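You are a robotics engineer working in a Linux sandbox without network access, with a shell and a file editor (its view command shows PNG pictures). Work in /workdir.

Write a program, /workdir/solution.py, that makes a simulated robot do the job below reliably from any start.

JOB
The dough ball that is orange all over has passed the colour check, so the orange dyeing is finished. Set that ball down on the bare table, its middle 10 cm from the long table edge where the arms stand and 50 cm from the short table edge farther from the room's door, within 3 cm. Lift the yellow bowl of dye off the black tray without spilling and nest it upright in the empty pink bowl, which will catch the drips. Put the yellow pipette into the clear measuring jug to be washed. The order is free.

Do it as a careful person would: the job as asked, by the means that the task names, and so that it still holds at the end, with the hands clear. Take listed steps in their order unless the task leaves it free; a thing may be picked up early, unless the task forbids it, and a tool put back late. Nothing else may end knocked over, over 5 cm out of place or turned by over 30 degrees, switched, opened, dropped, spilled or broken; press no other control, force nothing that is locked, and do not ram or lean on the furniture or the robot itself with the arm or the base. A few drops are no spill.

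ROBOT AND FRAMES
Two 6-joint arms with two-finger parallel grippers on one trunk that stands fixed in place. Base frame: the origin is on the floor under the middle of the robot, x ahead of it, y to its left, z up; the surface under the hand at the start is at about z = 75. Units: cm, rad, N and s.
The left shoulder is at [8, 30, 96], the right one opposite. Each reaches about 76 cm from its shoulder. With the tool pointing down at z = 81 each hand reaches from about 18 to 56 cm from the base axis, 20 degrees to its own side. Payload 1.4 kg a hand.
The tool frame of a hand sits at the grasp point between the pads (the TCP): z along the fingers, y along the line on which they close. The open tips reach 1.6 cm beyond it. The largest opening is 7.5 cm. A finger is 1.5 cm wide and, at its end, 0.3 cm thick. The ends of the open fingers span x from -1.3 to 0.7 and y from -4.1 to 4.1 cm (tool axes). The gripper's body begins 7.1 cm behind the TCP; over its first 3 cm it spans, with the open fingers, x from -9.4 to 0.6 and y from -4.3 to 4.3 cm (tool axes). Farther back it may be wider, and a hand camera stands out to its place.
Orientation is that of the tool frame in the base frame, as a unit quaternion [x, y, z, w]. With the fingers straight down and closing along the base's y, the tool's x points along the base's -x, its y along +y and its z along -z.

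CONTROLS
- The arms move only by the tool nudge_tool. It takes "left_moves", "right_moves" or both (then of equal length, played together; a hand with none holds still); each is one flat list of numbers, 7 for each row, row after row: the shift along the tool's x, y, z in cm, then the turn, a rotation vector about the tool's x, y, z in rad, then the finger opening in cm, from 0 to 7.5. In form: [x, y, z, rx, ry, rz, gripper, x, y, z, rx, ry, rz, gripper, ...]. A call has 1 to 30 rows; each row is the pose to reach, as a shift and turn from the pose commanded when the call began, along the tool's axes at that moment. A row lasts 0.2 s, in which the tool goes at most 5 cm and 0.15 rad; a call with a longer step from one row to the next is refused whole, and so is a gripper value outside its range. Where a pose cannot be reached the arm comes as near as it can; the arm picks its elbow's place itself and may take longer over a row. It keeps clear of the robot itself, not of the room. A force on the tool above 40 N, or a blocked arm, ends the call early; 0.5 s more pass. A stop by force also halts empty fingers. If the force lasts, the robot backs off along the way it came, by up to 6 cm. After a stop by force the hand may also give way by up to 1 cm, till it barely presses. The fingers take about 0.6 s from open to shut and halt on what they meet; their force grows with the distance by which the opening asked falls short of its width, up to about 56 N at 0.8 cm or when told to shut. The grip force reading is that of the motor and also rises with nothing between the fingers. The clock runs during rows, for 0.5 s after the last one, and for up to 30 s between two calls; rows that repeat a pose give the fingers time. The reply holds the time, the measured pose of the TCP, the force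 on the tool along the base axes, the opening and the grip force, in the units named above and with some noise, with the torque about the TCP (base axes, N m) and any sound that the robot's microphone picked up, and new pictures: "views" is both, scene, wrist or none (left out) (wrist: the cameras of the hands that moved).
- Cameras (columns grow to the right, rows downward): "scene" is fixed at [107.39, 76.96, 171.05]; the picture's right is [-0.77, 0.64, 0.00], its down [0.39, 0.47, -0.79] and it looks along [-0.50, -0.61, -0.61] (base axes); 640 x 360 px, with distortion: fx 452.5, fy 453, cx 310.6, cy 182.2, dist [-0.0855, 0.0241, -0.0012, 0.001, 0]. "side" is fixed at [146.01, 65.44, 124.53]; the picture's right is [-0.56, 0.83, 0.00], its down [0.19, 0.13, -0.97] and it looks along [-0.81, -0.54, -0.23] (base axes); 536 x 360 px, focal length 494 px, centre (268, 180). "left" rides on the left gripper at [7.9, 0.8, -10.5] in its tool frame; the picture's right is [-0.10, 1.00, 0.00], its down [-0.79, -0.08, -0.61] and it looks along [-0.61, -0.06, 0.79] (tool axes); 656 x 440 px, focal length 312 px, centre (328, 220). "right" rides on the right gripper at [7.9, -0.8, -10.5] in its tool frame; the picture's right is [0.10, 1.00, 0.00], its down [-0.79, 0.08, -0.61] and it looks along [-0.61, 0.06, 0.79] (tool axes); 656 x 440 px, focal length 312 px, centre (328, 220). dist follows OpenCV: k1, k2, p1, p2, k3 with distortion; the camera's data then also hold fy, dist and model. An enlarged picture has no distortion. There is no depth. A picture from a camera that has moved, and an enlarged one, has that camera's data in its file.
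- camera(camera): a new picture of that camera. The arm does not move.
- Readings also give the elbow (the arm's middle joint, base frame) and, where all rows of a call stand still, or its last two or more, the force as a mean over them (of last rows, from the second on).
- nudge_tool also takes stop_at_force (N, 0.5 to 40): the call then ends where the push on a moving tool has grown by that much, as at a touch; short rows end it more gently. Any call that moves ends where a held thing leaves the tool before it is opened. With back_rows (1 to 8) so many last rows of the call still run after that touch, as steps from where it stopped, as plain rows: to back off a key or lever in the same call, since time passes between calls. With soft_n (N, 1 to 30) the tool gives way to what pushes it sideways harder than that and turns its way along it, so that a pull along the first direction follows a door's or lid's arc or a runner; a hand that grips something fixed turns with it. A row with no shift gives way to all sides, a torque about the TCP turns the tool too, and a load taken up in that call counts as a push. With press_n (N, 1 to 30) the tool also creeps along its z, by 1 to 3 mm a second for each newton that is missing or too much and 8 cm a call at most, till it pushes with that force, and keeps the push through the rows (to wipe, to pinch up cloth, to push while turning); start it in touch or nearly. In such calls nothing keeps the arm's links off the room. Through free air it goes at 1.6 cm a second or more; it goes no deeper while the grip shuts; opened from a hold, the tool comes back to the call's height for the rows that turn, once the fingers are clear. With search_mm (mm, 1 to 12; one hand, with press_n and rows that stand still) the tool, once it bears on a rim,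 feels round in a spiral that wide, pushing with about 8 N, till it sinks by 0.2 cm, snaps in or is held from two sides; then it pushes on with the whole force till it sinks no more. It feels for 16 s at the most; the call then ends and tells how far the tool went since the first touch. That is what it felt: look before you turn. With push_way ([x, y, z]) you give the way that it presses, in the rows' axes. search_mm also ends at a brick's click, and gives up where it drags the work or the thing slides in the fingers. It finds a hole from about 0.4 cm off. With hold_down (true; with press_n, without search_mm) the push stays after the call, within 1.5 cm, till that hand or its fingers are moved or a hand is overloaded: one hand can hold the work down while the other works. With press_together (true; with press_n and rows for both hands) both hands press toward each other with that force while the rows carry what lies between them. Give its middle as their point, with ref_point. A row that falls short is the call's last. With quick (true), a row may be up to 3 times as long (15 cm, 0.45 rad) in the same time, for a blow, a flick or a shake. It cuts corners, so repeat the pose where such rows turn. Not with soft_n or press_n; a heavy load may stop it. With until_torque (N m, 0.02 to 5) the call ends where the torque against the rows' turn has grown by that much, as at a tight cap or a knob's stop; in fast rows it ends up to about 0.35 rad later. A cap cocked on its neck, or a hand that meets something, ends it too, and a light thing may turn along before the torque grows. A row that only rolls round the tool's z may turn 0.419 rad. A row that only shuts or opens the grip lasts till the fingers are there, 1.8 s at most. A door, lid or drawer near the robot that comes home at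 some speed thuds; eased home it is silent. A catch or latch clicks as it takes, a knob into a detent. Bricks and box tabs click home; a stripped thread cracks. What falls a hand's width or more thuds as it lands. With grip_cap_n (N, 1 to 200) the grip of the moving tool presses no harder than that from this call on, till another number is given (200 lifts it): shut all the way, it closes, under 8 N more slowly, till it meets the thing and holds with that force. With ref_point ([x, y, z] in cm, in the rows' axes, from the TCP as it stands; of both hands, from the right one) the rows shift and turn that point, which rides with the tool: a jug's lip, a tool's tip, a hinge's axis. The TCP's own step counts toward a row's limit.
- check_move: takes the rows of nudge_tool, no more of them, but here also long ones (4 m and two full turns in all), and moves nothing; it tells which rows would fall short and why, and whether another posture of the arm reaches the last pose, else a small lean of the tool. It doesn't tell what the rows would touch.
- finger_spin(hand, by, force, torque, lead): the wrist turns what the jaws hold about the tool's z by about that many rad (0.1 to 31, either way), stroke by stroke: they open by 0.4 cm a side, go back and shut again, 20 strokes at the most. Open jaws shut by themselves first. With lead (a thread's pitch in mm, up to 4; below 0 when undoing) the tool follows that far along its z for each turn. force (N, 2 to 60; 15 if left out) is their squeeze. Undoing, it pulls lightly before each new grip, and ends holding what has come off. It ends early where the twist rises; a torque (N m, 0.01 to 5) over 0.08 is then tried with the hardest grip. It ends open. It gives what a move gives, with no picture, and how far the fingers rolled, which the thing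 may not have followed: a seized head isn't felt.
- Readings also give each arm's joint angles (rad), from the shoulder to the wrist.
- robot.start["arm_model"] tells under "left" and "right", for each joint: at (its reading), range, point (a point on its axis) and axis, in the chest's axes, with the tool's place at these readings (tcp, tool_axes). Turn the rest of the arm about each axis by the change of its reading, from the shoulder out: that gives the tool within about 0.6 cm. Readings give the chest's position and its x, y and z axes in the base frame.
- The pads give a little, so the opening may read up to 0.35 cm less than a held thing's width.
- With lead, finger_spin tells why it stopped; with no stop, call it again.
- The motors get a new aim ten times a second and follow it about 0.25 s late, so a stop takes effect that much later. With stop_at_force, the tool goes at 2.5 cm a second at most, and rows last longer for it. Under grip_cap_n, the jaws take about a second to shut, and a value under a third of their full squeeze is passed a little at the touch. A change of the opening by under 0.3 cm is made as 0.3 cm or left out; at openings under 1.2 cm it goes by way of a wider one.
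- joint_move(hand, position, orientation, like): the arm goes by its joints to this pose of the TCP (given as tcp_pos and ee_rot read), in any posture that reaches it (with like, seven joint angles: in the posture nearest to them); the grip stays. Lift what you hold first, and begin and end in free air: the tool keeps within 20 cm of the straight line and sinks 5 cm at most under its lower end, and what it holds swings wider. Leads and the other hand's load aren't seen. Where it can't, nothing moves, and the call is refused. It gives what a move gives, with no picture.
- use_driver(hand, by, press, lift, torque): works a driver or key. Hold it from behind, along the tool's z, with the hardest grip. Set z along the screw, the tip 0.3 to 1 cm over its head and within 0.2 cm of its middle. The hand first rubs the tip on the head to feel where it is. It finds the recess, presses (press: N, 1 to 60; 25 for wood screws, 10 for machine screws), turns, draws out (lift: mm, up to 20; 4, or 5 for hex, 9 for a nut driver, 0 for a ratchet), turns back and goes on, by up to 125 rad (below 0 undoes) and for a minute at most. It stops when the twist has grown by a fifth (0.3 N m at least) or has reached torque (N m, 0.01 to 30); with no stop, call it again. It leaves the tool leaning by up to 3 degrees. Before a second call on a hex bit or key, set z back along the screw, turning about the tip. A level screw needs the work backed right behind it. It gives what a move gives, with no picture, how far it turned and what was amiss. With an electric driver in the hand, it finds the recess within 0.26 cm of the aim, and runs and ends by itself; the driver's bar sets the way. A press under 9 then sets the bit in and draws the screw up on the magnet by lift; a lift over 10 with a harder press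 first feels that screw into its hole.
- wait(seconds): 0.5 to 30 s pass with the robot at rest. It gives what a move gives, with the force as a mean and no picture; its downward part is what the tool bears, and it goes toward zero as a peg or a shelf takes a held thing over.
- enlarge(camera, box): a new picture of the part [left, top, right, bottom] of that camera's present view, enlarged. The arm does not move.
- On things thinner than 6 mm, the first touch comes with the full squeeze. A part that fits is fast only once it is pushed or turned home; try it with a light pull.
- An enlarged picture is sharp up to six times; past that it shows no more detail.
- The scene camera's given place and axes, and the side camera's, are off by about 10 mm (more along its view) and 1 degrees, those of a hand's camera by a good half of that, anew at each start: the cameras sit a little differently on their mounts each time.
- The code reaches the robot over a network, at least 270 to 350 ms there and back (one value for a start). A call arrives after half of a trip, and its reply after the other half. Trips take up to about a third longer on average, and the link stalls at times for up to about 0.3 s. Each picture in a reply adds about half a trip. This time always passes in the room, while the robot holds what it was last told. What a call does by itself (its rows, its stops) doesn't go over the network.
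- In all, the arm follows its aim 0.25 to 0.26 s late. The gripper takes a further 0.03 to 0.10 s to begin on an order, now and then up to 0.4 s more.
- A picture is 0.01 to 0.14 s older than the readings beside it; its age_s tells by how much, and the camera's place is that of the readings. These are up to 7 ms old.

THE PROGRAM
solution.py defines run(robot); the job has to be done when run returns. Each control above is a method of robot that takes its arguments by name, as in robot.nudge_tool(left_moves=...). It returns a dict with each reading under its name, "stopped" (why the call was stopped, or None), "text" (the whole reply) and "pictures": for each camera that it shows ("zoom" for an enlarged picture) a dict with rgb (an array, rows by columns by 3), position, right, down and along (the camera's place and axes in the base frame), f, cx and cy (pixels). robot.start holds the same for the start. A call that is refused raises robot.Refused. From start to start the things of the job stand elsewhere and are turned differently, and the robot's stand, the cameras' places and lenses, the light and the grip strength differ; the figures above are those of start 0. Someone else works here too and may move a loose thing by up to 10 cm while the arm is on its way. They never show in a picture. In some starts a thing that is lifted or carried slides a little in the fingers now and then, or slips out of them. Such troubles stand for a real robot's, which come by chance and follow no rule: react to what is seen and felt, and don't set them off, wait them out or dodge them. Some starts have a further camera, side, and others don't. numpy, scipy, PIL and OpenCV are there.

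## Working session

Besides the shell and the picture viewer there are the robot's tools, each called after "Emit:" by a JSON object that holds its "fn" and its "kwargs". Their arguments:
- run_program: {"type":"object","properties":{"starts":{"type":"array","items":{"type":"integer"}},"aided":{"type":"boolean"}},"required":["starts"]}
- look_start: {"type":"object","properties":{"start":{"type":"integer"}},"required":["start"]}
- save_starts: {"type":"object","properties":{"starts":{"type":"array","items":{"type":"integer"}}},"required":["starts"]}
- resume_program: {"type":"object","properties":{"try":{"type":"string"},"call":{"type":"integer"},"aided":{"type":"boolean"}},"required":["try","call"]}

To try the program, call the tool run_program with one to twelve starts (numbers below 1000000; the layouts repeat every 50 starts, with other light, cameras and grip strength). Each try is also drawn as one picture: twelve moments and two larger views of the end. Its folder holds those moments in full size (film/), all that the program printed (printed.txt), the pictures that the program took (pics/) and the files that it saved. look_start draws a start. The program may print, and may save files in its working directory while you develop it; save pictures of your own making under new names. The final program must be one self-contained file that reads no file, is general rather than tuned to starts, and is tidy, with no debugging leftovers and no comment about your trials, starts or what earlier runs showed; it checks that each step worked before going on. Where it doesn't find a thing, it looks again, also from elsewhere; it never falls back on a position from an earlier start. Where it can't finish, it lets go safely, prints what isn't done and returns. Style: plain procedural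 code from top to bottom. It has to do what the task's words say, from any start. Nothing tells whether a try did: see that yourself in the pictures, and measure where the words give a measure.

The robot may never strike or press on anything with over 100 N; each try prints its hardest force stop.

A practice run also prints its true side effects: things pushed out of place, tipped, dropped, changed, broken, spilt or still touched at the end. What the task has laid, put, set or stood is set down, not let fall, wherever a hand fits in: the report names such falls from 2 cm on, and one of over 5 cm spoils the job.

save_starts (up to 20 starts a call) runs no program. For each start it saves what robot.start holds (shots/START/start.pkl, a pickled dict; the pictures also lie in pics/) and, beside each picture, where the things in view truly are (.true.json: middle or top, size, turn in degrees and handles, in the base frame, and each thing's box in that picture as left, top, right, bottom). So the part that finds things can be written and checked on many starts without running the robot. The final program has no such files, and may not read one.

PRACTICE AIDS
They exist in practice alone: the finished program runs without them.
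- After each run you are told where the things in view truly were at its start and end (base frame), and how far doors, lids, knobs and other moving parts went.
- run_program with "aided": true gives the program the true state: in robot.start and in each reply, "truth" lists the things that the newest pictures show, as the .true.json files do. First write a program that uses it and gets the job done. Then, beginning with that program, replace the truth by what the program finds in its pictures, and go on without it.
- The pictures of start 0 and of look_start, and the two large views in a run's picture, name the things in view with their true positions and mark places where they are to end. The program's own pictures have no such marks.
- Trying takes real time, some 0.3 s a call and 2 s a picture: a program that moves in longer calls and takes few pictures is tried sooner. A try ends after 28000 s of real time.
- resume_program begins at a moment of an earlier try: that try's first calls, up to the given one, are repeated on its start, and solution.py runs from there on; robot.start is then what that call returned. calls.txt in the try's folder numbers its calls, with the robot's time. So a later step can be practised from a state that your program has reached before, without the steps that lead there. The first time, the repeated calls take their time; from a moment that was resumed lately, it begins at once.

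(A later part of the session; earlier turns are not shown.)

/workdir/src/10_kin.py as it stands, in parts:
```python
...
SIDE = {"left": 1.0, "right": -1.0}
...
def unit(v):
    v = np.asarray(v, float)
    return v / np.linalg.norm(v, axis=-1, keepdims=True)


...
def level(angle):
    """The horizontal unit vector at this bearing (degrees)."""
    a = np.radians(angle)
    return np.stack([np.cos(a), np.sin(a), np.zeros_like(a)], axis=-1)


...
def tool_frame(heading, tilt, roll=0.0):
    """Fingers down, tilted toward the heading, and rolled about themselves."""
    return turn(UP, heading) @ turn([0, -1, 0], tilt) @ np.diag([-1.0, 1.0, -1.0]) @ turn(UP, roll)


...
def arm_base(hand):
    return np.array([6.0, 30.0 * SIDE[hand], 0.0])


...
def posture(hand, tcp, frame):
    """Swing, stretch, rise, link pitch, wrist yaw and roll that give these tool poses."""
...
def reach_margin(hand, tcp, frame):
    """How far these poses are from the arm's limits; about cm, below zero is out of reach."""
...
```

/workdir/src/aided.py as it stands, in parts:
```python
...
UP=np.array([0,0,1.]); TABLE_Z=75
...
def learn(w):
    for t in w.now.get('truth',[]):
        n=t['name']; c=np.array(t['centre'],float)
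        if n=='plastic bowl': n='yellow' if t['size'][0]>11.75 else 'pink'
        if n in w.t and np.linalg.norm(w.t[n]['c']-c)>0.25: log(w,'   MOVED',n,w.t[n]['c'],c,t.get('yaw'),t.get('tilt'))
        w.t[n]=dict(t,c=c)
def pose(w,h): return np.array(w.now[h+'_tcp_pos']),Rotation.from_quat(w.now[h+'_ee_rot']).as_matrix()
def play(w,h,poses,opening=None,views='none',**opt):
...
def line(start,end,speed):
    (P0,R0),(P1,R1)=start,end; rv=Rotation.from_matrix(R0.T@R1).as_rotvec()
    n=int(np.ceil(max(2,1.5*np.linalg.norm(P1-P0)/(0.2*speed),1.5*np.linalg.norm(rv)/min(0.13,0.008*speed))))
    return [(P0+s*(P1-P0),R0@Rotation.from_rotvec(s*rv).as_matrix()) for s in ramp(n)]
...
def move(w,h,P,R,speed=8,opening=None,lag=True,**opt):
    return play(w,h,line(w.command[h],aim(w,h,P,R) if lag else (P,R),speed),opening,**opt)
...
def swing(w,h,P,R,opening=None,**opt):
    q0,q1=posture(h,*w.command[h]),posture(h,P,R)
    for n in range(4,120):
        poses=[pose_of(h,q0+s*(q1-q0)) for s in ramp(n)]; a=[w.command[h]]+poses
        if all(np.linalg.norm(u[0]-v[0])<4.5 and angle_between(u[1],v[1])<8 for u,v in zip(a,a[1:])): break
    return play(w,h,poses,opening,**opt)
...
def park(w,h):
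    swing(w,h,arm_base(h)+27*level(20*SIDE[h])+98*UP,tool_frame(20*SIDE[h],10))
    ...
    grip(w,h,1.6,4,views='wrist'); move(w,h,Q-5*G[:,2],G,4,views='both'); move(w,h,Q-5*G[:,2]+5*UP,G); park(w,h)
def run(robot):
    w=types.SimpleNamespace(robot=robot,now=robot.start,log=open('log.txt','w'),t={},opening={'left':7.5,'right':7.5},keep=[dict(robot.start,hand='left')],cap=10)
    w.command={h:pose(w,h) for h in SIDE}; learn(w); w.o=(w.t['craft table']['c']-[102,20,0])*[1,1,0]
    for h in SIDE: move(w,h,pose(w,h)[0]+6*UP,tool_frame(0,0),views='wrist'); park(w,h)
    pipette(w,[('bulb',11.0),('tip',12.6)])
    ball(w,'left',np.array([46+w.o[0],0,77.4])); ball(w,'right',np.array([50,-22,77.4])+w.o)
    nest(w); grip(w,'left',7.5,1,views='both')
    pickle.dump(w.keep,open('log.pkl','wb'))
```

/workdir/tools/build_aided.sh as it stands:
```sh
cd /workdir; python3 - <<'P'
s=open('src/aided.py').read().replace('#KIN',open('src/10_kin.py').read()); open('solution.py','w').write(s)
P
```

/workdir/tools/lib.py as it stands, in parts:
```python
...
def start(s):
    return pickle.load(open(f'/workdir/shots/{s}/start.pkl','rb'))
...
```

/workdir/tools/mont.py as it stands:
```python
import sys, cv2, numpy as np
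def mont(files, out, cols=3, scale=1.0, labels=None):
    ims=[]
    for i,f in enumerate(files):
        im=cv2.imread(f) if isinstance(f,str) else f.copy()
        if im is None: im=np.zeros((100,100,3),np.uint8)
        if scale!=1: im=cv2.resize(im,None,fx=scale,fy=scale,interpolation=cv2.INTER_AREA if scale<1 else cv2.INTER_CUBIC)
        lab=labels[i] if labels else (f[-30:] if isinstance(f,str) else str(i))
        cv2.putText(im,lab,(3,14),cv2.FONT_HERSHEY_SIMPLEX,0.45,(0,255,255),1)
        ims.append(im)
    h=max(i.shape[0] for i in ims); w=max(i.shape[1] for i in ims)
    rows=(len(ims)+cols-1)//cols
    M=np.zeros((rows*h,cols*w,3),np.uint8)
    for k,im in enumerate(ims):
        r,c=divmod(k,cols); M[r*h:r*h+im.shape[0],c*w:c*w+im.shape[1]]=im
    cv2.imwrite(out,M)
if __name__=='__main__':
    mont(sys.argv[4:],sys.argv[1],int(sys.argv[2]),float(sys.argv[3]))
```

```bash
cd /workdir; cut -c1-190 runs/005_start0/log.txt; ls runs/005_start0/pics/*.png | xargs -n1 basename | tr '\n' ' '
```

```text
   MOVED dark dried chickpea [51.3  9.8 75.3] [50.1  7.9 75.4] 90.0 0
   MOVED dark dried chickpea [50.1  7.9 75.4] [59.4 -4.1 75.4] 90.0 0
1.9 l 6 at [39.61 30.01 93.85] lag [-0.17  0.02 -0.65] [ 0.5  0.8 -0.5] D 42.6 F [0.5, -0.2, -3.1] gap 7.49 0.1   ['left']
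   MOVED dark dried chickpea [59.4 -4.1 75.4] [51.3  9.8 75.3] 90.0 0
   MOVED dark dried chickpea [51.3  9.8 75.3] [50.1  7.9 75.4] 90.0 0
   MOVED dark dried chickpea [50.1  7.9 75.4] [59.4 -4.1 75.4] 90.0 0
3.9 l 5 at [31.47 39.16 97.89] lag [ 0.1  -0.07 -0.11] [ 0.3  0.5 -0.3] D 36.4 F [3.0, 1.0, 0.2] gap 7.49 0.1   
   MOVED dark dried chickpea [59.4 -4.1 75.4] [50.1  7.9 75.4] 90.0 0
   MOVED dark dried chickpea [50.1  7.9 75.4] [51.3  9.8 75.3] 90.0 0
6.0 r 6 at [ 39.68 -30.22  93.83] lag [-0.18  0.01 -0.57] [-0.3  0.9  0. ] D 42.6 F [-0.5, -0.7, -3.1] gap 7.49 0.1   ['right']
   MOVED dark dried chickpea [51.3  9.8 75.3] [59.4 -4.1 75.4] 90.0 0
   MOVED dark dried chickpea [59.4 -4.1 75.4] [51.3  9.8 75.3] 90.0 0
   MOVED dark dried chickpea [51.3  9.8 75.3] [50.1  7.9 75.4] 90.0 0
8.0 r 5 at [ 31.34 -39.16  97.89] lag [-0.03  0.07 -0.11] [-0.1  0.3  0.2] D 36.4 F [5.5, -1.6, 1.8] gap 7.49 0.1   
   MOVED dark dried chickpea [50.1  7.9 75.4] [51.3  9.8 75.3] 90.0 0
   MOVED dark dried chickpea [51.3  9.8 75.3] [50.1  7.9 75.4] 90.0 0
pip bulb 11.0 beta 0.0 -10.0 ease -14.97
pip tip 12.6 beta 0.0 -10.0 ease -5.35
ball plan 1.57 30 [62.61 20.14 77.81] [45.67  0.25 77.51]
11.5 l 13 at [60.19 21.11 88.55] lag [-0.07  0.12  0.41] [ 0.3 -0.2  0.6] D 47.4 F [-9.0, 1.0, -1.0] gap 7.49 0.1   ['scene', 'left']
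   MOVED dark dried chickpea [50.1  7.9 75.4] [51.3  9.8 75.3] 90.0 0
   MOVED dark dried chickpea [51.3  9.8 75.3] [50.1  7.9 75.4] 90.0 0
14.9 l 11 at [61.05 20.87 82.21] lag [0.24 0.16 0.85] [ 0.2 -0.6  0.5] D 46.3 F [0.4, -0.2, 1.9] gap 7.49 0.1   
   MOVED dark dried chickpea [50.1  7.9 75.4] [51.3  9.8 75.3] 90.0 0
   MOVED dark dried chickpea [51.3  9.8 75.3] [50.1  7.9 75.4] 90.0 0
      miss [0.32 0.05 0.44] 0.5
16.1 l 2 at [60.85 20.74 81.74] lag [0.36 0.08 0.81] [ 0.2 -0.9  0.3] D 46.1 F [-0.2, 0.7, 1.3] gap 7.49 0.1   
   MOVED dark dried chickpea [50.1  7.9 75.4] [51.3  9.8 75.3] 90.0 0
   MOVED dark dried chickpea [51.3  9.8 75.3] [50.1  7.9 75.4] 90.0 0
      miss [ 0.12 -0.08 -0.03] 0.3
17.1 l 1 at [60.84 20.74 81.73] lag [0.35 0.08 0.8 ] [ 0.2 -0.9  0.3] D 46.1 F [-0.4, -0.6, 0.6] gap 7.49 0.0   ['left']
   MOVED dark dried chickpea [50.1  7.9 75.4] [51.3  9.8 75.3] 90.0 0
   MOVED dark dried chickpea [51.3  9.8 75.3] [50.1  7.9 75.4] 90.0 0
19.5 l 7 at [62.28 20.28 77.44] lag [0.01 0.22 0.43] [ 0.1 -0.3  0.1] D 47.5 F [-7.2, 0.1, 1.5] gap 7.49 0.0   
   MOVED dark dried chickpea [50.1  7.9 75.4] [51.3  9.8 75.3] 90.0 0
   MOVED dark dried chickpea [51.3  9.8 75.3] [50.1  7.9 75.4] 90.0 0
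   MOVED dark dried chickpea [50.1  7.9 75.4] [59.4 -4.1 75.4] 90.0 0
      miss [-0.33  0.14 -0.37] 0.65
20.7 l 2 at [62.69 20.05 77.78] lag [0.09 0.13 0.4 ] [ 0.  -0.3 -0.3] D 47.7 F [-7.1, 1.2, 1.3] gap 7.49 0.0   
   MOVED dark dried chickpea [59.4 -4.1 75.4] [51.3  9.8 75.3] 90.0 0
   MOVED dark dried chickpea [51.3  9.8 75.3] [50.1  7.9 75.4] 90.0 0
   MOVED dark dried chickpea [50.1  7.9 75.4] [59.4 -4.1 75.4] 90.0 0
      miss [ 0.08 -0.09 -0.03] 0.34
24.6 l 8 at [62.65 19.96 77.59] lag [0.05 0.04 0.21] [ 0.1 -0.3 -0.1] D 47.7 F [-5.5, 1.3, 1.3] gap 5.18 4.7   ['left']
   MOVED dark dried chickpea [59.4 -4.1 75.4] [51.3  9.8 75.3] 90.0 0
   MOVED dark dried chickpea [51.3  9.8 75.3] [50.1  7.9 75.4] 90.0 0
   MOVED dark dried chickpea [50.1  7.9 75.4] [59.4 -4.1 75.4] 90.0 0
26.9 l 7 at [61.95 20.19 82.3 ] lag [-0.62  0.09 -1.8 ] [ 0.5  2.1 -0.2] D 48.7 F [1.4, 0.2, -2.5] gap 5.18 4.3   ['left']
   MOVED all-orange dough ball [63.  20.1 77.7] [62.2 20.2 82.3] 90.0 2
   MOVED dark dried chickpea [59.4 -4.1 75.4] [51.3  9.8 75.3] 90.0 0
   MOVED dark dried chickpea [51.3  9.8 75.3] [50.1  7.9 75.4] 90.0 0
   MOVED dark dried chickpea [50.1  7.9 75.4] [59.4 -4.1 75.4] 90.0 0
31.3 l 17 at [45.96  0.53 84.7 ] lag [-0.33  0.38 -1.11] [1.  1.6 0. ] D 41.0 F [6.9, -4.5, -2.2] gap 5.18 4.5   ['scene', 'left']
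   MOVED all-orange dough ball [62.2 20.2 82.3] [46.4  0.9 84.7] 74.0 2
   MOVED dark dried chickpea [59.4 -4.1 75.4] [50.1  7.9 75.4] 90.0 0
   MOVED dark dried chickpea [50.1  7.9 75.4] [51.3  9.8 75.3] 90.0 0
   MOVED dark dried chickpea [51.3  9.8 75.3] [59.4 -4.1 75.4] 90.0 0
34.3 l 9 at [45.96  0.1  80.38] lag [-0.04  0.23  0.26] [0.4 0.  0.2] D 39.6 F [1.0, -0.2, 1.0] gap 5.18 4.5   
   MOVED all-orange dough ball [46.4  0.9 84.7] [46.5  0.5 80.4] 73.0 2
   MOVED dark dried chickpea [59.4 -4.1 75.4] [50.1  7.9 75.4] 90.0 0
   MOVED dark dried chickpea [50.1  7.9 75.4] [51.3  9.8 75.3] 90.0 0
   MOVED dark dried chickpea [51.3  9.8 75.3] [59.4 -4.1 75.4] 90.0 0
      miss [ 0.29 -0.15  1.37] 1.71
35.7 l 3 at [45.43  0.4  78.66] lag [-0.29  0.39 -0.09] [ 0.6  0.3 -0.1] D 39.8 F [-2.4, 2.4, 0.3] gap 5.18 4.2   
   MOVED all-orange dough ball [46.5  0.5 80.4] [45.9  0.8 78.7] 73.0 1
   MOVED dark dried chickpea [59.4 -4.1 75.4] [50.1  7.9 75.4] 90.0 0
   MOVED dark dried chickpea [50.1  7.9 75.4] [51.3  9.8 75.3] 90.0 0
   MOVED dark dried chickpea [51.3  9.8 75.3] [59.4 -4.1 75.4] 90.0 0
      miss [-0.24  0.15 -0.35] 0.41
37.0 l 2 at [45.67  0.19 78.94] lag [-0.29  0.33 -0.16] [ 0.7  0.3 -0.3] D 40.0 F [-3.3, 3.0, 1.1] gap 5.18 4.8   
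   MOVED all-orange dough ball [45.9  0.8 78.7] [46.2  0.6 79. ] 73.0 1
   MOVED dark dried chickpea [59.4 -4.1 75.4] [50.1  7.9 75.4] 90.0 0
   MOVED dark dried chickpea [50.1  7.9 75.4] [51.3  9.8 75.3] 90.0 0
   MOVED dark dried chickpea [51.3  9.8 75.3] [59.4 -4.1 75.4] 90.0 0
      miss [-0.   -0.06 -0.07] 0.22
38.6 l 4 at [46.26 -0.18 78.38] lag [ 0.3  -0.1   0.71] [-0.2 -0.6 -0.4] D 39.7 F [-1.1, 0.8, 2.2] gap 5.18 4.3   
   MOVED all-orange dough ball [46.2  0.6 79. ] [46.7  0.1 78.5] 73.0 8
   MOVED yellow pipette [45.   7.3 75.5] [45.   7.2 76.3] -90.0 8
   MOVED dark dried chickpea [59.4 -4.1 75.4] [50.1  7.9 75.4] 90.0 0
   MOVED dark dried chickpea [50.1  7.9 75.4] [51.3  9.8 75.3] 90.0 0
   MOVED dark dried chickpea [51.3  9.8 75.3] [59.4 -4.1 75.4] 90.0 0
      miss [ 0.59 -0.43  0.87] 1.29
40.1 l 3 at [46.11 -0.19 77.91] lag [ 0.74 -0.53  1.11] [-1.4 -1.8 -0.3] D 39.5 F [-1.2, 1.0, 1.7] gap 5.18 4.2   
   MOVED all-orange dough ball [46.7  0.1 78.5] [46.6  0.2 78.2] 73.0 27
   MOVED yellow pipette [45.   7.2 76.3] [44.6  7.5 75.7] -90.0 13
   MOVED yellow pipette bulb [45.5  1.8 75.7] [45.   2.1 75.7] None None
   MOVED dark dried chickpea [59.4 -4.1 75.4] [50.1  7.9 75.4] 90.0 0
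   MOVED dark dried chickpea [50.1  7.9 75.4] [51.3  9.8 75.3] 90.0 0
   MOVED dark dried chickpea [51.3  9.8 75.3] [59.4 -4.1 75.4] 90.0 0
      miss [ 0.44 -0.44  0.4 ] 1.66
41.3 l 2 at [45.62  0.21 77.34] lag [ 0.69 -0.57  0.94] [-1.6 -1.6 -0.2] D 39.5 F [1.4, -1.3, 2.0] gap 5.18 4.3   
   MOVED all-orange dough ball [46.6  0.2 78.2] [46.1  0.6 77.6] 73.0 30
   MOVED yellow pipette [44.6  7.5 75.7] [45.   7.7 75.4] -106.0 45
   MOVED yellow pipette bulb [45.   2.1 75.7] [43.8  2.5 75.9] None None
   MOVED dark dried chickpea [59.4 -4.1 75.4] [50.1  7.9 75.4] 90.0 0
   MOVED dark dried chickpea [50.1  7.9 75.4] [51.3  9.8 75.3] 90.0 0
   MOVED dark dried chickpea [51.3  9.8 75.3] [59.4 -4.1 75.4] 90.0 0
      miss [-0.05 -0.04 -0.17] 0.31
42.3 l 1 at [45.61  0.2  77.32] lag [ 0.68 -0.58  0.92] [-1.5 -1.6 -0.2] D 39.5 F [-0.8, 0.9, 2.6] gap 5.18 4.0   ['left']
   MOVED dark dried chickpea [59.4 -4.1 75.4] [50.1  7.9 75.4] 90.0 0
   MOVED dark dried chickpea [50.1  7.9 75.4] [51.3  9.8 75.3] 90.0 0
   MOVED dark dried chickpea [51.3  9.8 75.3] [59.4 -4.1 75.4] 90.0 0
44.3 l 4 at [45.39  0.39 77.16] lag [ 0.46 -0.39  0.76] [-1.2 -1.  -0.1] D 39.5 F [-1.8, 2.8, 2.5] gap 7.26 0.1   ['left']
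   MOVED all-orange dough ball [46.1  0.6 77.6] [46.9  1.1 77.5] 71.0 44
   MOVED dark dried chickpea [59.4 -4.1 75.4] [50.1  7.9 75.4] 90.0 0
   MOVED dark dried chickpea [50.1  7.9 75.4] [51.3  9.8 75.3] 90.0 0
   MOVED dark dried chickpea [51.3  9.8 75.3] [59.4 -4.1 75.4] 90.0 0
47.1 l 9 at [43.23  1.98 84.21] lag [-0.39  0.15 -1.  ] [ 0.5  1.4 -0.1] D 39.3 F [0.7, 0.0, -2.1] gap 7.26 0.0   ['scene', 'left']
   MOVED dark dried chickpea [59.4 -4.1 75.4] [50.1  7.9 75.4] 90.0 0
   MOVED dark dried chickpea [50.1  7.9 75.4] [51.3  9.8 75.3] 90.0 0
   MOVED dark dried chickpea [51.3  9.8 75.3] [59.4 -4.1 75.4] 90.0 0
51.5 l 16 at [31.68 39.32 97.9 ] lag [ 0.31  0.09 -0.1 ] [ 0.5 -0.1 -0.2] D 36.4 F [4.8, 1.0, 1.3] gap 7.26 0.0   
   MOVED dark dried chickpea [59.4 -4.1 75.4] [51.3  9.8 75.3] 90.0 0
   MOVED dark dried chickpea [51.3  9.8 75.3] [50.1  7.9 75.4] 90.0 0
ball plan 1.75 25 [46.58  0.86 77.65] [ 49.61 -22.07  77.55]
55.6 r 16 at [44.88 -0.76 88.43] lag [-0.02 -0.34  0.25] [ 0.1 -0.1 -0.3] D 43.6 F [-4.3, -3.5, 0.2] gap 7.49 0.1   ['scene', 'right']
   MOVED dark dried chickpea [50.1  7.9 75.4] [51.3  9.8 75.3] 90.0 0
   MOVED dark dried chickpea [51.3  9.8 75.3] [59.4 -4.1 75.4] 90.0 0
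59.0 r 11 at [45.47  0.09 82.15] lag [ 0.21 -0.09  0.63] [ 0.3 -0.4 -0.2] D 42.3 F [-1.6, -1.5, 1.6] gap 7.49 0.2   
   MOVED dark dried chickpea [59.4 -4.1 75.4] [50.1  7.9 75.4] 90.0 0
   MOVED dark dried chickpea [50.1  7.9 75.4] [51.3  9.8 75.3] 90.0 0
   MOVED dark dried chickpea [51.3  9.8 75.3] [59.4 -4.1 75.4] 90.0 0
      miss [0.23 0.25 0.38] 0.4
60.2 r 2 at [4.532e+01 4.000e-02 8.176e+01] lag [0.3  0.12 0.62] [ 0.3 -0.7 -0. ] D 42.1 F [2.1, 1.9, 1.3] gap 7.49 0.1   
   MOVED dark dried chickpea [59.4 -4.1 75.4] [50.1  7.9 75.4] 90.0 0
   MOVED dark dried chickpea [50.1  7.9 75.4] [51.3  9.8 75.3] 90.0 0
   MOVED dark dried chickpea [51.3  9.8 75.3] [59.4 -4.1 75.4] 90.0 0
      miss [ 0.08  0.2  -0.01] 0.38
61.5 r 2 at [45.13 -0.16 81.58] lag [0.19 0.12 0.43] [ 0.1 -0.5 -0. ] D 42.0 F [-0.5, -0.2, 1.0] gap 7.49 0.0   
   MOVED dark dried chickpea [59.4 -4.1 75.4] [50.1  7.9 75.4] 90.0 0
   MOVED dark dried chickpea [50.1  7.9 75.4] [51.3  9.8 75.3] 90.0 0
   MOVED dark dried chickpea [51.3  9.8 75.3] [59.4 -4.1 75.4] 90.0 0
      miss [-0.11  0.   -0.19] 0.29
62.5 r 1 at [45.13 -0.16 81.57] lag [0.19 0.12 0.42] [ 0.1 -0.5 -0. ] D 42.0 F [-1.1, -0.2, 1.5] gap 7.49 0.0   ['right']
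   MOVED dark dried chickpea [59.4 -4.1 75.4] [50.1  7.9 75.4] 90.0 0
   MOVED dark dried chickpea [50.1  7.9 75.4] [51.3  9.8 75.3] 90.0 0
   MOVED dark dried chickpea [51.3  9.8 75.3] [59.4 -4.1 75.4] 90.0 0
64.9 r 7 at [46.42  0.84 78.42] lag [0.03 0.11 1.2 ] [ 0.4 -0.4  0.1] D 43.0 F [-5.7, -4.1, 2.9] gap 7.49 0.1   
   MOVED yellow pipette [45.   7.7 75.4] [45.8  8.3 75.6] -106.0 44
   MOVED yellow pipette bulb [43.8  2.5 75.9] [44.5  3.1 75.7] None None
   MOVED dark dried chickpea [59.4 -4.1 75.4] [50.1  7.9 75.4] 90.0 0
   MOVED dark dried chickpea [50.1  7.9 75.4] [51.3  9.8 75.3] 90.0 0
   MOVED dark dried chickpea [51.3  9.8 75.3] [59.4 -4.1 75.4] 90.0 0
      miss [-0.16 -0.02  0.77] 0.33
66.1 r 2 at [46.54  1.01 78.29] lag [-0.02  0.26  1.84] [ 1.1 -0.3  0.2] D 43.1 F [-5.5, -4.9, 6.4] gap 7.49 0.1   
   MOVED yellow pipette [45.8  8.3 75.6] [46.   8.6 75.5] -106.0 49
   MOVED dark dried chickpea [59.4 -4.1 75.4] [50.1  7.9 75.4] 90.0 0
   MOVED dark dried chickpea [50.1  7.9 75.4] [51.3  9.8 75.3] 90.0 0
   MOVED dark dried chickpea [51.3  9.8 75.3] [59.4 -4.1 75.4] 90.0 0
      miss [-0.04  0.15  0.64] 0.69
67.4 r 2 at [46.51  1.08 78.15] lag [-0.09  0.48  2.35] [1.6 0.3 0.6] D 43.1 F [-6.3, -5.2, 7.8] gap 7.49 0.0   
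   MOVED dark dried chickpea [59.4 -4.1 75.4] [50.1  7.9 75.4] 90.0 0
   MOVED dark dried chickpea [50.1  7.9 75.4] [51.3  9.8 75.3] 90.0 0
   MOVED dark dried chickpea [51.3  9.8 75.3] [59.4 -4.1 75.4] 90.0 0
      miss [-0.07  0.22  0.5 ] 0.93
71.6 r 8 at [47.13  1.31 77.61] lag [0.53 0.71 1.81] [ 1.8 -1.4  0.1] D 43.1 F [-1.2, 0.1, 5.6] gap 4.9 4.3   ['right']
   MOVED all-orange dough ball [47.   1.1 77.5] [47.9  0.2 77.5] 64.0 44
   MOVED yellow pipette bulb [44.6  3.4 75.6] [45.   3.4 75.7] None None
   MOVED dark dried chickpea [59.4 -4.1 75.4] [50.1  7.9 75.4] 90.0 0
   MOVED dark dried chickpea [50.1  7.9 75.4] [51.3  9.8 75.3] 90.0 0
   MOVED dark dried chickpea [51.3  9.8 75.3] [59.4 -4.1 75.4] 90.0 0
74.2 r 7 at [45.5  -0.26 80.99] lag [-0.55 -0.41 -1.35] [-0.9  1.5  0. ] D 44.0 F [-5.6, -3.5, -2.6] gap 4.9 4.7   ['right']
   MOVED all-orange dough ball [47.9  0.2 77.5] [46.1 -1.2 80.8] 64.0 46
   MOVED dark dried chickpea [59.4 -4.1 75.4] [50.1  7.9 75.4] 90.0 0
   MOVED dark dried chickpea [50.1  7.9 75.4] [51.3  9.8 75.3] 90.0 0
   MOVED dark dried chickpea [51.3  9.8 75.3] [59.4 -4.1 75.4] 90.0 0
78.2 r 15 at [ 49.76 -21.61  84.53] lag [-0.4   0.05 -0.86] [-0.6  1.3  0.1] D 38.2 F [3.0, 2.1, -1.2] gap 4.9 4.9   ['scene', 'right']
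   MOVED all-orange dough ball [46.1 -1.2 80.8] [ 50.2 -21.9  84.3] 37.0 44
   MOVED dark dried chickpea [59.4 -4.1 75.4] [50.1  7.9 75.4] 90.0 0
   MOVED dark dried chickpea [50.1  7.9 75.4] [51.3  9.8 75.3] 90.0 0
81.2 r 9 at [ 50.02 -22.    80.21] lag [0.01 0.12 0.3 ] [-0.1 -0.  -0.1] D 36.7 F [0.0, 0.6, 1.5] gap 4.9 5.0   
   MOVED all-orange dough ball [ 50.2 -21.9  84.3] [ 50.5 -22.3  80.2] 37.0 44
   MOVED dark dried chickpea [51.3  9.8 75.3] [59.4 -4.1 75.4] 90.0 0
   MOVED dark dried chickpea [59.4 -4.1 75.4] [50.1  7.9 75.4] 90.0 0
   MOVED dark dried chickpea [50.1  7.9 75.4] [51.3  9.8 75.3] 90.0 0
      miss [0.41 0.07 1.16] 1.4
82.4 r 2 at [ 49.43 -22.14  78.86] lag [-0.17  0.05  0.12] [-0.1  0.2  0. ] D 36.6 F [-1.1, 0.8, 0.7] gap 4.9 4.6   
   MOVED all-orange dough ball [ 50.5 -22.3  80.2] [ 49.9 -22.4  78.8] 37.0 44
   MOVED dark dried chickpea [51.3  9.8 75.3] [59.4 -4.1 75.4] 90.0 0
   MOVED dark dried chickpea [59.4 -4.1 75.4] [50.1  7.9 75.4] 90.0 0
   MOVED dark dried chickpea [50.1  7.9 75.4] [51.3  9.8 75.3] 90.0 0
      miss [-0.18 -0.07 -0.19] 0.25
83.6 r 2 at [ 49.52 -22.06  78.94] lag [-0.25  0.06  0.01] [-0.1  0.2  0.2] D 36.8 F [-0.6, 0.4, 0.1] gap 4.9 5.1   
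   MOVED dark dried chickpea [51.3  9.8 75.3] [59.4 -4.1 75.4] 90.0 0
   MOVED dark dried chickpea [59.4 -4.1 75.4] [50.1  7.9 75.4] 90.0 0
   MOVED dark dried chickpea [50.1  7.9 75.4] [51.3  9.8 75.3] 90.0 0
      miss [-0.09  0.01 -0.11] 0.18
85.2 r 4 at [ 49.65 -22.05  77.68] lag [-0.21  0.09  0.15] [0.  0.3 0.1] D 36.6 F [-1.9, -0.7, 1.7] gap 4.9 3.9   
   MOVED all-orange dough ball [ 50.  -22.4  78.9] [ 50.1 -22.4  77.7] 37.0 44
   MOVED dark dried chickpea [51.3  9.8 75.3] [59.4 -4.1 75.4] 90.0 0
   MOVED dark dried chickpea [59.4 -4.1 75.4] [50.1  7.9 75.4] 90.0 0
   MOVED dark dried chickpea [50.1  7.9 75.4] [51.3  9.8 75.3] 90.0 0
      miss [0.04 0.02 0.13] 0.13
86.3 r 1 at [ 49.65 -22.04  77.69] lag [-0.21  0.1   0.16] [0.  0.3 0.1] D 36.6 F [-1.4, 0.6, 0.4] gap 4.9 4.5   ['right']
   MOVED dark dried chickpea [51.3  9.8 75.3] [59.4 -4.1 75.4] 90.0 0
   MOVED dark dried chickpea [59.4 -4.1 75.4] [50.1  7.9 75.4] 90.0 0
   MOVED dark dried chickpea [50.1  7.9 75.4] [51.3  9.8 75.3] 90.0 0
88.3 r 4 at [ 49.9  -22.    77.75] lag [0.04 0.14 0.22] [ 0.1 -0.3  0.3] D 36.6 F [1.5, 0.9, -0.4] gap 7.3 0.0   ['right']
   MOVED dark dried chickpea [51.3  9.8 75.3] [59.4 -4.1 75.4] 90.0 0
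   MOVED dark dried chickpea [59.4 -4.1 75.4] [50.1  7.9 75.4] 90.0 0
   MOVED dark dried chickpea [50.1  7.9 75.4] [51.3  9.8 75.3] 90.0 0
91.1 r 9 at [ 47.57 -22.45  85.09] lag [-0.34  0.06 -0.86] [-0.1  0.9  0.3] D 37.1 F [-1.9, -0.4, -2.7] gap 7.3 0.1   ['scene', 'right']
   MOVED dark dried chickpea [51.3  9.8 75.3] [59.4 -4.1 75.4] 90.0 0
   MOVED dark dried chickpea [59.4 -4.1 75.4] [50.1  7.9 75.4] 90.0 0
   MOVED dark dried chickpea [50.1  7.9 75.4] [51.3  9.8 75.3] 90.0 0
94.3 r 10 at [ 31.59 -39.29  97.85] lag [ 0.22 -0.06 -0.15] [-0.1 -0.1  0.3] D 36.4 F [3.8, -1.0, 0.7] gap 7.3 0.1   
   MOVED dark dried chickpea [51.3  9.8 75.3] [50.1  7.9 75.4] 90.0 0
bowl -39.29 0.0 0.0 90.0 1.61
  put 20.0 4.0
100.8 l 28 at [61.7  12.91 88.15] lag [0.14 0.27 0.54] [-0.1 -0.7  0.6] D 50.4 F [-7.3, 3.2, -0.4] gap 2.66 0.1   ['scene', 'left']
   MOVED dark dried chickpea [50.1  7.9 75.4] [51.3  9.8 75.3] 90.0 0
   MOVED dark dried chickpea [51.3  9.8 75.3] [50.1  7.9 75.4] 90.0 0
   MOVED dark dried chickpea [50.1  7.9 75.4] [59.4 -4.1 75.4] 90.0 0
103.6 l 8 at [60.62 13.2  82.15] lag [-0.12  0.29 -0.79] [0.6 0.6 0.6] D 48.7 F [10.8, -4.0, 0.3] gap 2.66 0.0   
   MOVED dark dried chickpea [59.4 -4.1 75.4] [51.3  9.8 75.3] 90.0 0
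   MOVED dark dried chickpea [51.3  9.8 75.3] [50.1  7.9 75.4] 90.0 0
   MOVED dark dried chickpea [50.1  7.9 75.4] [59.4 -4.1 75.4] 90.0 0
      miss [-0.27  0.02 -1.33] 1.44
105.0 l 3 at [60.81 13.04 83.17] lag [-0.2   0.15 -1.1 ] [0.8 0.9 0.1] D 48.6 F [-1.0, 0.1, -1.6] gap 2.66 0.1   
   MOVED dark dried chickpea [59.4 -4.1 75.4] [51.3  9.8 75.3] 90.0 0
   MOVED dark dried chickpea [51.3  9.8 75.3] [50.1  7.9 75.4] 90.0 0
   MOVED dark dried chickpea [50.1  7.9 75.4] [59.4 -4.1 75.4] 90.0 0
      miss [-0.08 -0.14 -0.31] 0.65
106.2 l 2 at [60.96 13.07 83.83] lag [-0.13  0.04 -0.75] [ 0.5  0.6 -0.3] D 48.5 F [8.3, -2.5, 0.1] gap 2.66 0.1   
   MOVED dark dried chickpea [59.4 -4.1 75.4] [51.3  9.8 75.3] 90.0 0
   MOVED dark dried chickpea [51.3  9.8 75.3] [50.1  7.9 75.4] 90.0 0
   MOVED dark dried chickpea [50.1  7.9 75.4] [59.4 -4.1 75.4] 90.0 0
      miss [ 0.07 -0.11  0.35] 0.62
107.3 l 1 at [60.95 13.07 83.81] lag [-0.14  0.04 -0.77] [ 0.5  0.6 -0.3] D 48.5 F [7.8, -3.1, 0.6] gap 2.66 0.1   ['left']
110.0 l 9 at [61.65 12.69 82.04] lag [-0.05  0.09  0.66] [-0.1 -0.3 -0.3] D 48.8 F [-8.9, 3.6, 0.9] gap 2.66 0.0   
      miss [0.09 0.05 1.43] 1.06
111.7 l 4 at [61.73 12.58 80.72] lag [0.13 0.03 0.77] [-0.4 -0.6 -0.1] D 48.9 F [-4.2, 1.7, 1.0] gap 2.66 0.1   
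      miss [ 0.17 -0.06  0.11] 0.52
112.9 l 2 at [61.51 12.63 80.35] lag [0.08 0.03 0.51] [-0.5 -0.4  0.1] D 48.9 F [-0.2, 1.4, -0.2] gap 2.66 0.0   
      miss [-0.05 -0.01 -0.26] 0.39
113.9 l 1 at [61.51 12.62 80.34] lag [0.08 0.02 0.5 ] [-0.5 -0.4  0.1] D 48.9 F [-5.7, 2.1, 1.4] gap 2.66 0.1   ['left']
116.7 l 8 at [61.84 12.49 80.48] lag [ 0.41 -0.11  0.64] [-0.5 -1.3 -0. ] D 48.9 F [2.9, -0.7, 0.5] gap 0.45 56.0   ['scene', 'left']
   MOVED yellow [66.  9. 78.] [65.6  8.7 78.1] 83.0 2
   MOVED dark dried chickpea [59.4 -4.1 75.4] [51.3  9.8 75.3] 90.0 0
   MOVED dark dried chickpea [51.3  9.8 75.3] [59.4 -4.1 75.4] 90.0 0
119.3 l 7 at [61.19 12.87 80.81] lag [ 0.05  0.12 -0.66] [-0.  0.  0.] D 49.1 F [-11.0, 3.0, -3.1] gap 0.45 56.4   ['scene', 'left']
   MOVED yellow [65.6  8.7 78.1] [64.9  9.  78.3] 83.0 2
   MOVED dark dried chickpea [59.4 -4.1 75.4] [51.3  9.8 75.3] 90.0 0
   MOVED dark dried chickpea [51.3  9.8 75.3] [59.4 -4.1 75.4] 90.0 0
124.0 l 18 at [60.75 12.97 87.11] lag [-0.76  0.45 -1.16] [1.1 2.4 0.3] D 50.6 F [-6.8, 2.4, -3.5] gap 0.45 56.3   ['scene', 'left']
   MOVED yellow [64.9  9.  78.3] [64.3  9.2 84.4] 83.0 4
   MOVED dark dried chickpea [59.4 -4.1 75.4] [51.3  9.8 75.3] 90.0 0
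   MOVED dark dried chickpea [51.3  9.8 75.3] [50.1  7.9 75.4] 90.0 0
   MOVED dark dried chickpea [50.1  7.9 75.4] [59.4 -4.1 75.4] 90.0 0
131.1 l 27 at [40.61 32.11 87.72] lag [-0.93 -0.03 -0.94] [ 0.3  2.9 -0. ] D 29.0 F [3.6, 0.3, -2.3] gap 0.45 55.7   ['scene', 'left']
   MOVED yellow [64.3  9.2 84.4] [45.4 29.3 85.3] 102.0 1
134.0 l 9 at [40.83 32.52 85.06] lag [-0.88 -0.11 -0.39] [-0.1  1.8 -0.1] D 27.4 F [1.3, 0.0, 0.0] gap 0.45 55.6   
   MOVED yellow [45.4 29.3 85.3] [45.7 29.8 82.8] 103.0 1
      miss [ 0.05 -0.08  0.55] 1.21
135.3 l 2 at [40.58 32.61 84.29] lag [-1.08 -0.1  -0.61] [-0.2  2.2 -0.1] D 27.6 F [-3.8, -0.2, -1.2] gap 0.45 55.8   
   MOVED yellow [45.7 29.8 82.8] [45.3 29.9 81.9] 103.0 2
   MOVED pink [46.2 30.7 77.7] [46.  30.3 77.7] 85.0 0
      miss [-0.2   0.01 -0.22] 0.39
136.5 l 2 at [40.74 32.64 84.41] lag [-1.12 -0.05 -0.71] [-0.   2.4 -0.1] D 27.7 F [-2.4, 0.3, -1.3] gap 0.45 56.0   
   MOVED yellow [45.3 29.9 81.9] [45.5 30.  82.1] 103.0 2
      miss [-0.04  0.04 -0.1 ] 0.31
137.5 l 1 at [40.74 32.63 84.41] lag [-1.12 -0.06 -0.71] [-0.   2.4 -0.1] D 27.7 F [-2.7, -0.2, -1.5] gap 0.45 55.7   ['left']
   MOVED dark dried chickpea [59.4 -4.1 75.4] [50.1  7.9 75.4] 90.0 0
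   MOVED dark dried chickpea [50.1  7.9 75.4] [59.4 -4.1 75.4] 90.0 0
140.7 l 11 at [41.37 32.66 82.28] lag [-0.53 -0.    0.06] [0.2 1.4 0. ] D 26.5 F [-1.6, 0.6, 1.8] gap 0.45 55.8   
   MOVED yellow [45.5 30.  82.1] [46.2 30.  80.1] 103.0 2
   MOVED pink [46.  30.3 77.7] [46.2 30.1 77.8] 84.0 1
   MOVED dark dried chickpea [59.4 -4.1 75.4] [50.1  7.9 75.4] 90.0 0
   MOVED dark dried chickpea [50.1  7.9 75.4] [59.4 -4.1 75.4] 90.0 0
      miss [0.59 0.06 0.77] 1.01
142.4 l 4 at [41.57 32.77 82.15] lag [0.26 0.17 0.7 ] [ 0.5 -0.7  0.2] D 26.1 F [-0.4, 0.6, 4.5] gap 0.45 55.8   
   MOVED yellow [46.2 30.  80.1] [46.5 30.1 80.1] 103.0 3
   MOVED pink [46.2 30.1 77.8] [46.6 30.  77.9] 83.0 3
   MOVED dark dried chickpea [59.4 -4.1 75.4] [50.1  7.9 75.4] 90.0 0
   MOVED dark dried chickpea [50.1  7.9 75.4] [59.4 -4.1 75.4] 90.0 0
      miss [0.79 0.17 0.64] 2.2
144.0 l 4 at [41.55 32.75 82.1 ] lag [1.03 0.33 1.29] [ 0.8 -2.8  0.1] D 26.1 F [-2.1, -0.3, 6.3] gap 0.45 56.4   
   MOVED dark dried chickpea [59.4 -4.1 75.4] [50.1  7.9 75.4] 90.0 0
   MOVED dark dried chickpea [50.1  7.9 75.4] [59.4 -4.1 75.4] 90.0 0
      miss [0.77 0.15 0.59] 2.12
145.0 l 1 at [41.55 32.79 82.1 ] lag [1.03 0.37 1.29] [ 0.8 -2.9  0.2] D 26.1 F [-3.1, -0.5, 4.9] gap 0.45 55.8   ['scene', 'left']
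   MOVED dark dried chickpea [59.4 -4.1 75.4] [51.3  9.8 75.3] 90.0 0
   MOVED dark dried chickpea [51.3  9.8 75.3] [50.1  7.9 75.4] 90.0 0
148.0 l 4 at [41.67 32.84 82.24] lag [1.15 0.42 1.43] [ 1.2 -3.1  0.1] D 26.1 F [0.2, 0.1, 2.2] gap 1.54 0.1  ["left hand out of reach, approached as far as the arm can: row 1 (row 1: the ar
   MOVED yellow [46.5 30.1 80.1] [46.2 30.2 79.9] 102.0 3
   MOVED pink [46.6 30.  77.9] [46.4 30.1 78.1] 82.0 6
   MOVED dark dried chickpea [50.1  7.9 75.4] [51.3  9.8 75.3] 90.0 0
   MOVED dark dried chickpea [51.3  9.8 75.3] [50.1  7.9 75.4] 90.0 0
   MOVED dark dried chickpea [50.1  7.9 75.4] [59.4 -4.1 75.4] 90.0 0
150.8 l 9 at [38.02 32.69 84.47] lag [-1.4  -0.38 -1.83] [ 0.3  0.8 -0. ] D 27.0 F [-0.6, 0.3, -2.4] gap 1.57 0.1   ['scene', 'left']
   MOVED yellow [46.2 30.2 79.9] [45.3 30.3 79.3] 107.0 0
   MOVED pink [46.4 30.1 78.1] [45.3 30.3 77.7] 87.0 0
   MOVED dark dried chickpea [59.4 -4.1 75.4] [51.3  9.8 75.3] 90.0 0
   MOVED dark dried chickpea [51.3  9.8 75.3] [50.1  7.9 75.4] 90.0 0
153.3 l 7 at [39.5  33.1  91.21] lag [-1.33 -0.35 -1.92] [0.4 1.2 0.4] D 31.8 F [0.5, -1.2, -3.8] gap 1.57 0.1   
   MOVED dark dried chickpea [50.1  7.9 75.4] [51.3  9.8 75.3] 90.0 0
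   MOVED dark dried chickpea [51.3  9.8 75.3] [50.1  7.9 75.4] 90.0 0
159.2 l 25 at [30.2  38.73 96.24] lag [-1.17 -0.5  -1.76] [-0.3  0.7 -0.5] D 36.4 F [-2.6, -0.5, -3.2] gap 1.57 0.1   
   MOVED dark dried chickpea [50.1  7.9 75.4] [51.3  9.8 75.3] 90.0 0
   MOVED dark dried chickpea [51.3  9.8 75.3] [50.1  7.9 75.4] 90.0 0
160.8 l 1 at [30.23 38.71 96.38] lag [-1.14 -0.52 -1.62] [-0.3  0.6 -0.4] D 36.4 F [0.5, -0.4, -1.1] gap 7.49 0.0   ['scene', 'left']
   MOVED lid [47.5 67.  86.1] [48.7 73.8 86.1] 80.0 0
   MOVED dark dried chickpea [50.1  7.9 75.4] [51.3  9.8 75.3] 90.0 0
   MOVED dark dried chickpea [51.3  9.8 75.3] [50.1  7.9 75.4] 90.0 0
   MOVED dye bottle [47.5 67.  80.8] [48.7 73.8 80.8] 80.0 0
000_left.png 000_right.png 000_scene.png 000_side.png 001_left.png 003_right.png 006_left.png 006_scene.png 009_left.png 013_left.png 015_left.png 016_left.png 016_scene.png 024_left.png 026_left.png 027_left.png 027_scene.png 029_right.png 029_scene.png 034_right.png 039_right.png 040_right.png 042_right.png 042_scene.png 048_right.png 049_right.png 050_right.png 050_scene.png 052_left.png 052_scene.png 057_left.png 062_left.png 063_left.png 063_scene.png 064_left.png 064_scene.png 065_left.png 065_scene.png 066_side.png 067_left.png 067_scene.png 071_left.png 076_left.png 076_scene.png 077_side.png 078_left.png 079_left.png 079_scene.png 083_left.png 083_scene.png 
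```

```bash
cd /workdir; grep "out of reach" runs/005_start0/log.txt | cut -c120-; P=runs/005_start0/pics; python3 tools/mont.py out/m.png 4 0.75 $P/{006_left,009_left,013_left,016_left,052_left,057_left,063_left,065_left,067_left,071_left,076_left,079_left,066_side,077_side,048_right,050_right}.png
```

```text
nd out of reach, approached as far as the arm can: row 1 (row 1: the arm can't take that pose from this posture; short by 0.0 cm and 0.052 rad)"] ['left']
```

View /workdir/out/m.png

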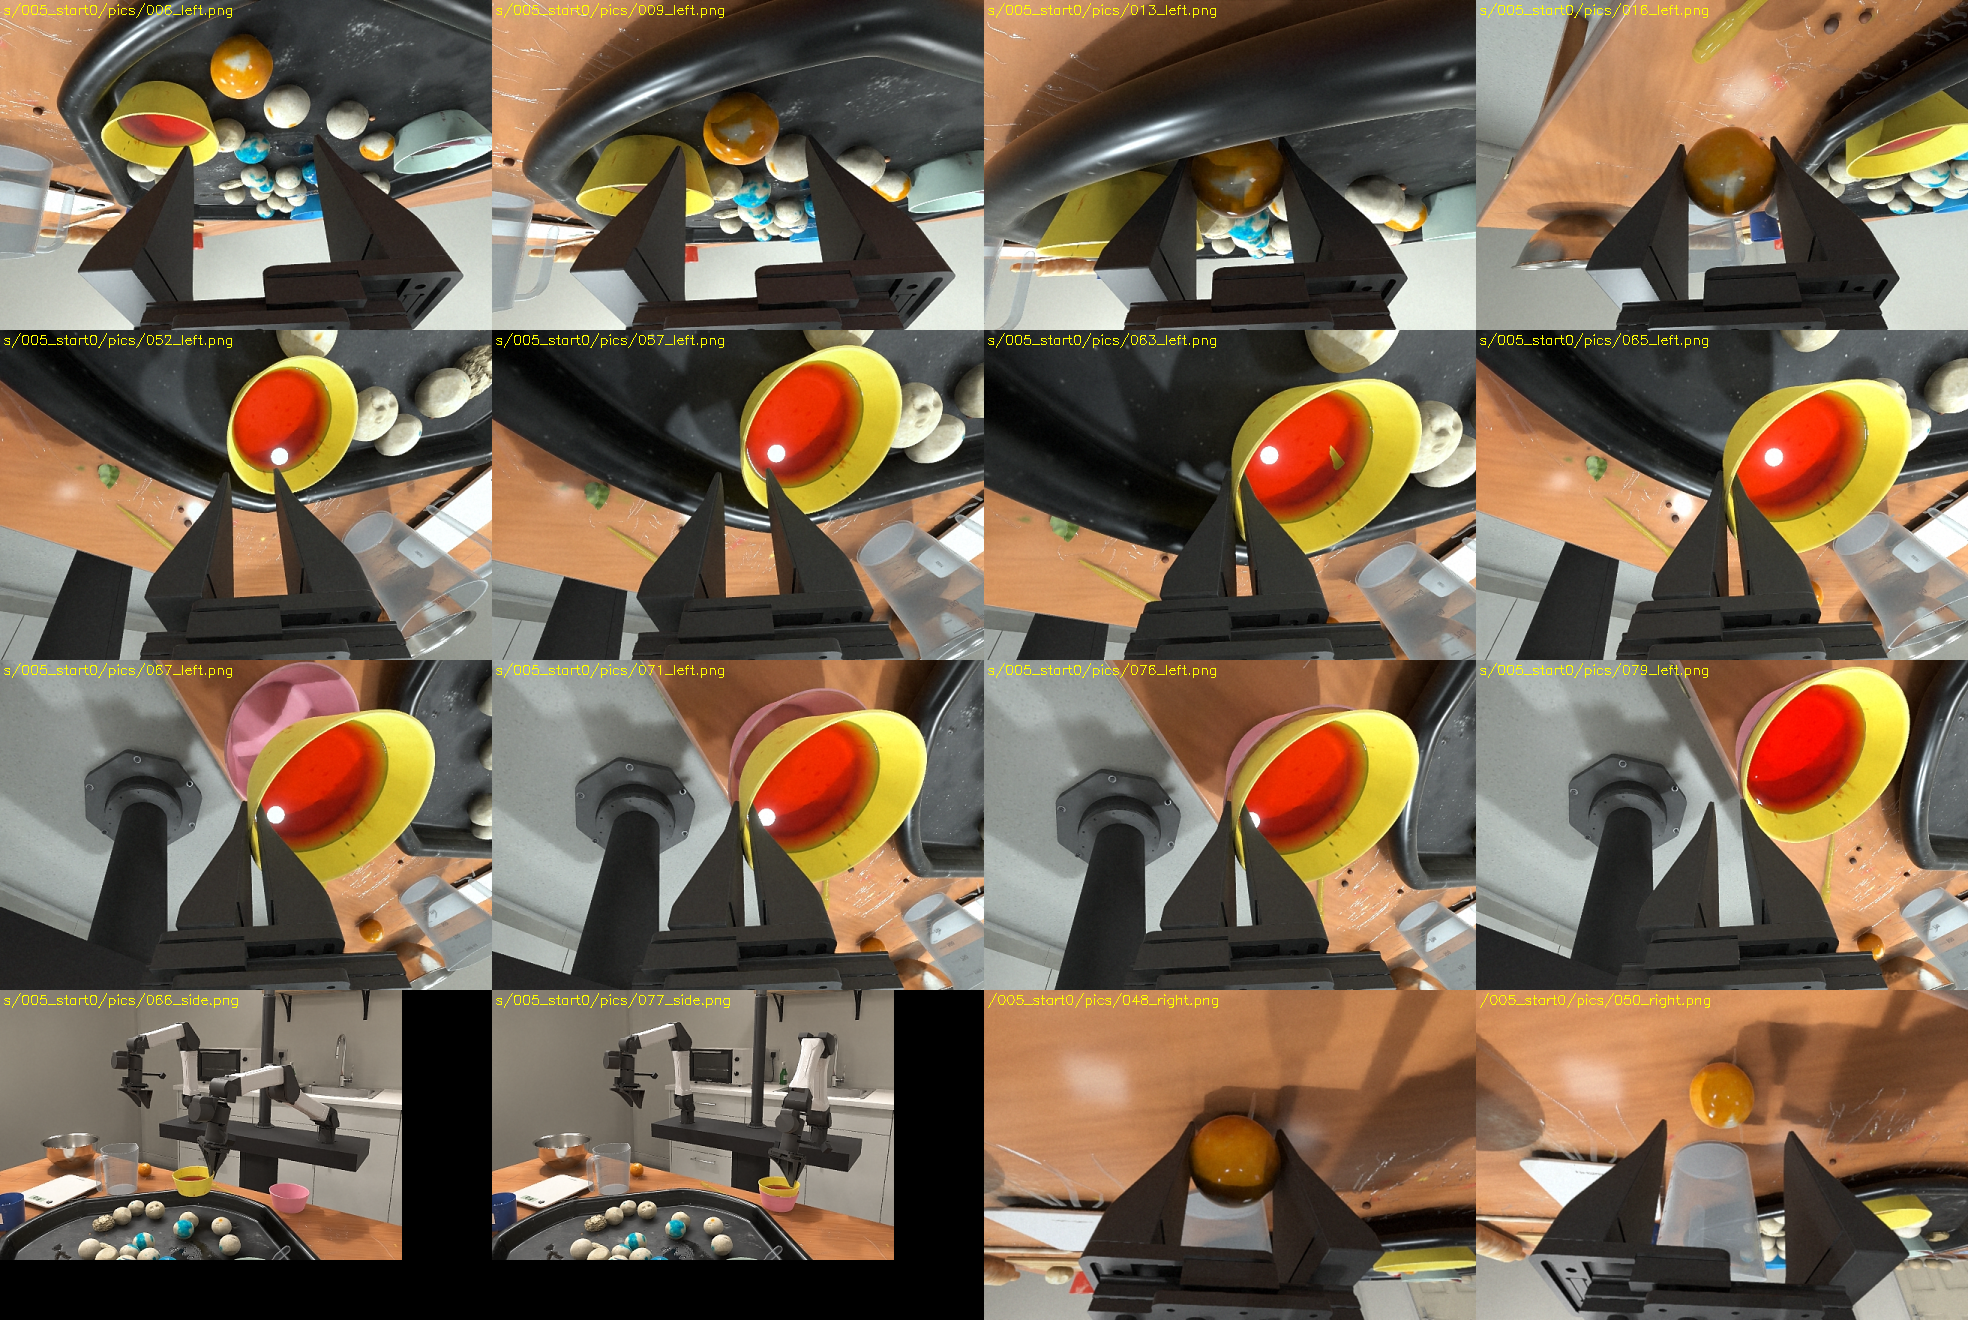

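```bash
cd /workdir; python3 - <<'P'
s=open('src/aided.py').read().replace('#KIN',open('src/10_kin.py').read())
s=s[:s.index('def run(robot)')]+'''
def run(robot):
    w=types.SimpleNamespace(robot=robot,now=robot.start,log=open('log.txt','w'),t={},opening={'left':7.5,'right':7.5},keep=[],cap=10)
    w.command={h:pose(w,h) for h in SIDE}; rng=np.random.default_rng(1); data=[]; chk=[]
    for h in SIDE: move(w,h,pose(w,h)[0]+6*UP,tool_frame(0,0)); park(w,h)
    for h in SIDE:
        for k in range(5):
            while True:
                az=rng.uniform(-25,10)*SIDE[h] if h=='left' else rng.uniform(25,40); P=arm_base(h)+rng.uniform(34,58)*level(az)+89*UP
                F=tool_frame(az+rng.uniform(-30,30),rng.uniform(10,40),rng.choice([0,0,90,-90]))
                if reach_margin(h,P,F)>1.8: break
            swing(w,h,P,F)
            for j in range(7):
                while True:
                    d=unit(rng.normal(size=3))*rng.choice([0.4,1,2.5,4]); Q=w.command[h][0]+d
                    if np.linalg.norm(Q-P)<4 and reach_margin(h,Q,F)>0.5: break
                a=w.command[h]; m0=w.now[h+'_joint angles']; path=line(a,(Q,F),rng.choice([3,6])); play(w,h,path)
                data.append((h,[a]+path,m0,w.now[h+'_joint angles'],pose(w,h),w.now[h+'_force']))
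        park(w,h)
    h='left'; P0,R0=w.command[h]
    for k in range(70 if robot.start['left_tcp_pos'][0]>39.75 else 0):
        while True:
            az=rng.uniform(-25,20); P=arm_base(h)+rng.uniform(22,40 if k<45 else 70)*level(az)+rng.uniform(78,88)*UP
            F=tool_frame(az+rng.uniform(-70,70),rng.uniform(10,45),rng.uniform(-110,110)); D=posture(h,P,F)[1]
            if (k<45 and 15<D<30) or (k>=45 and 50<D<51.8): break
        r=robot.check_move(left_moves=[float(v) for v in [*(R0.T@(P-P0)),*Rotation.from_matrix(R0.T@F).as_rotvec(),7.5]])
        chk.append((P,F,r['text']))
    pickle.dump((data,chk),open('data.pkl','wb'))
'''
s=s.replace("if n in w.t and np","if n in ('yellow','pink','all-orange dough ball','yellow pipette','measuring jug') and n in w.t and np")
open('solution.py','w').write(s)
P
```

```text
(no output)
```

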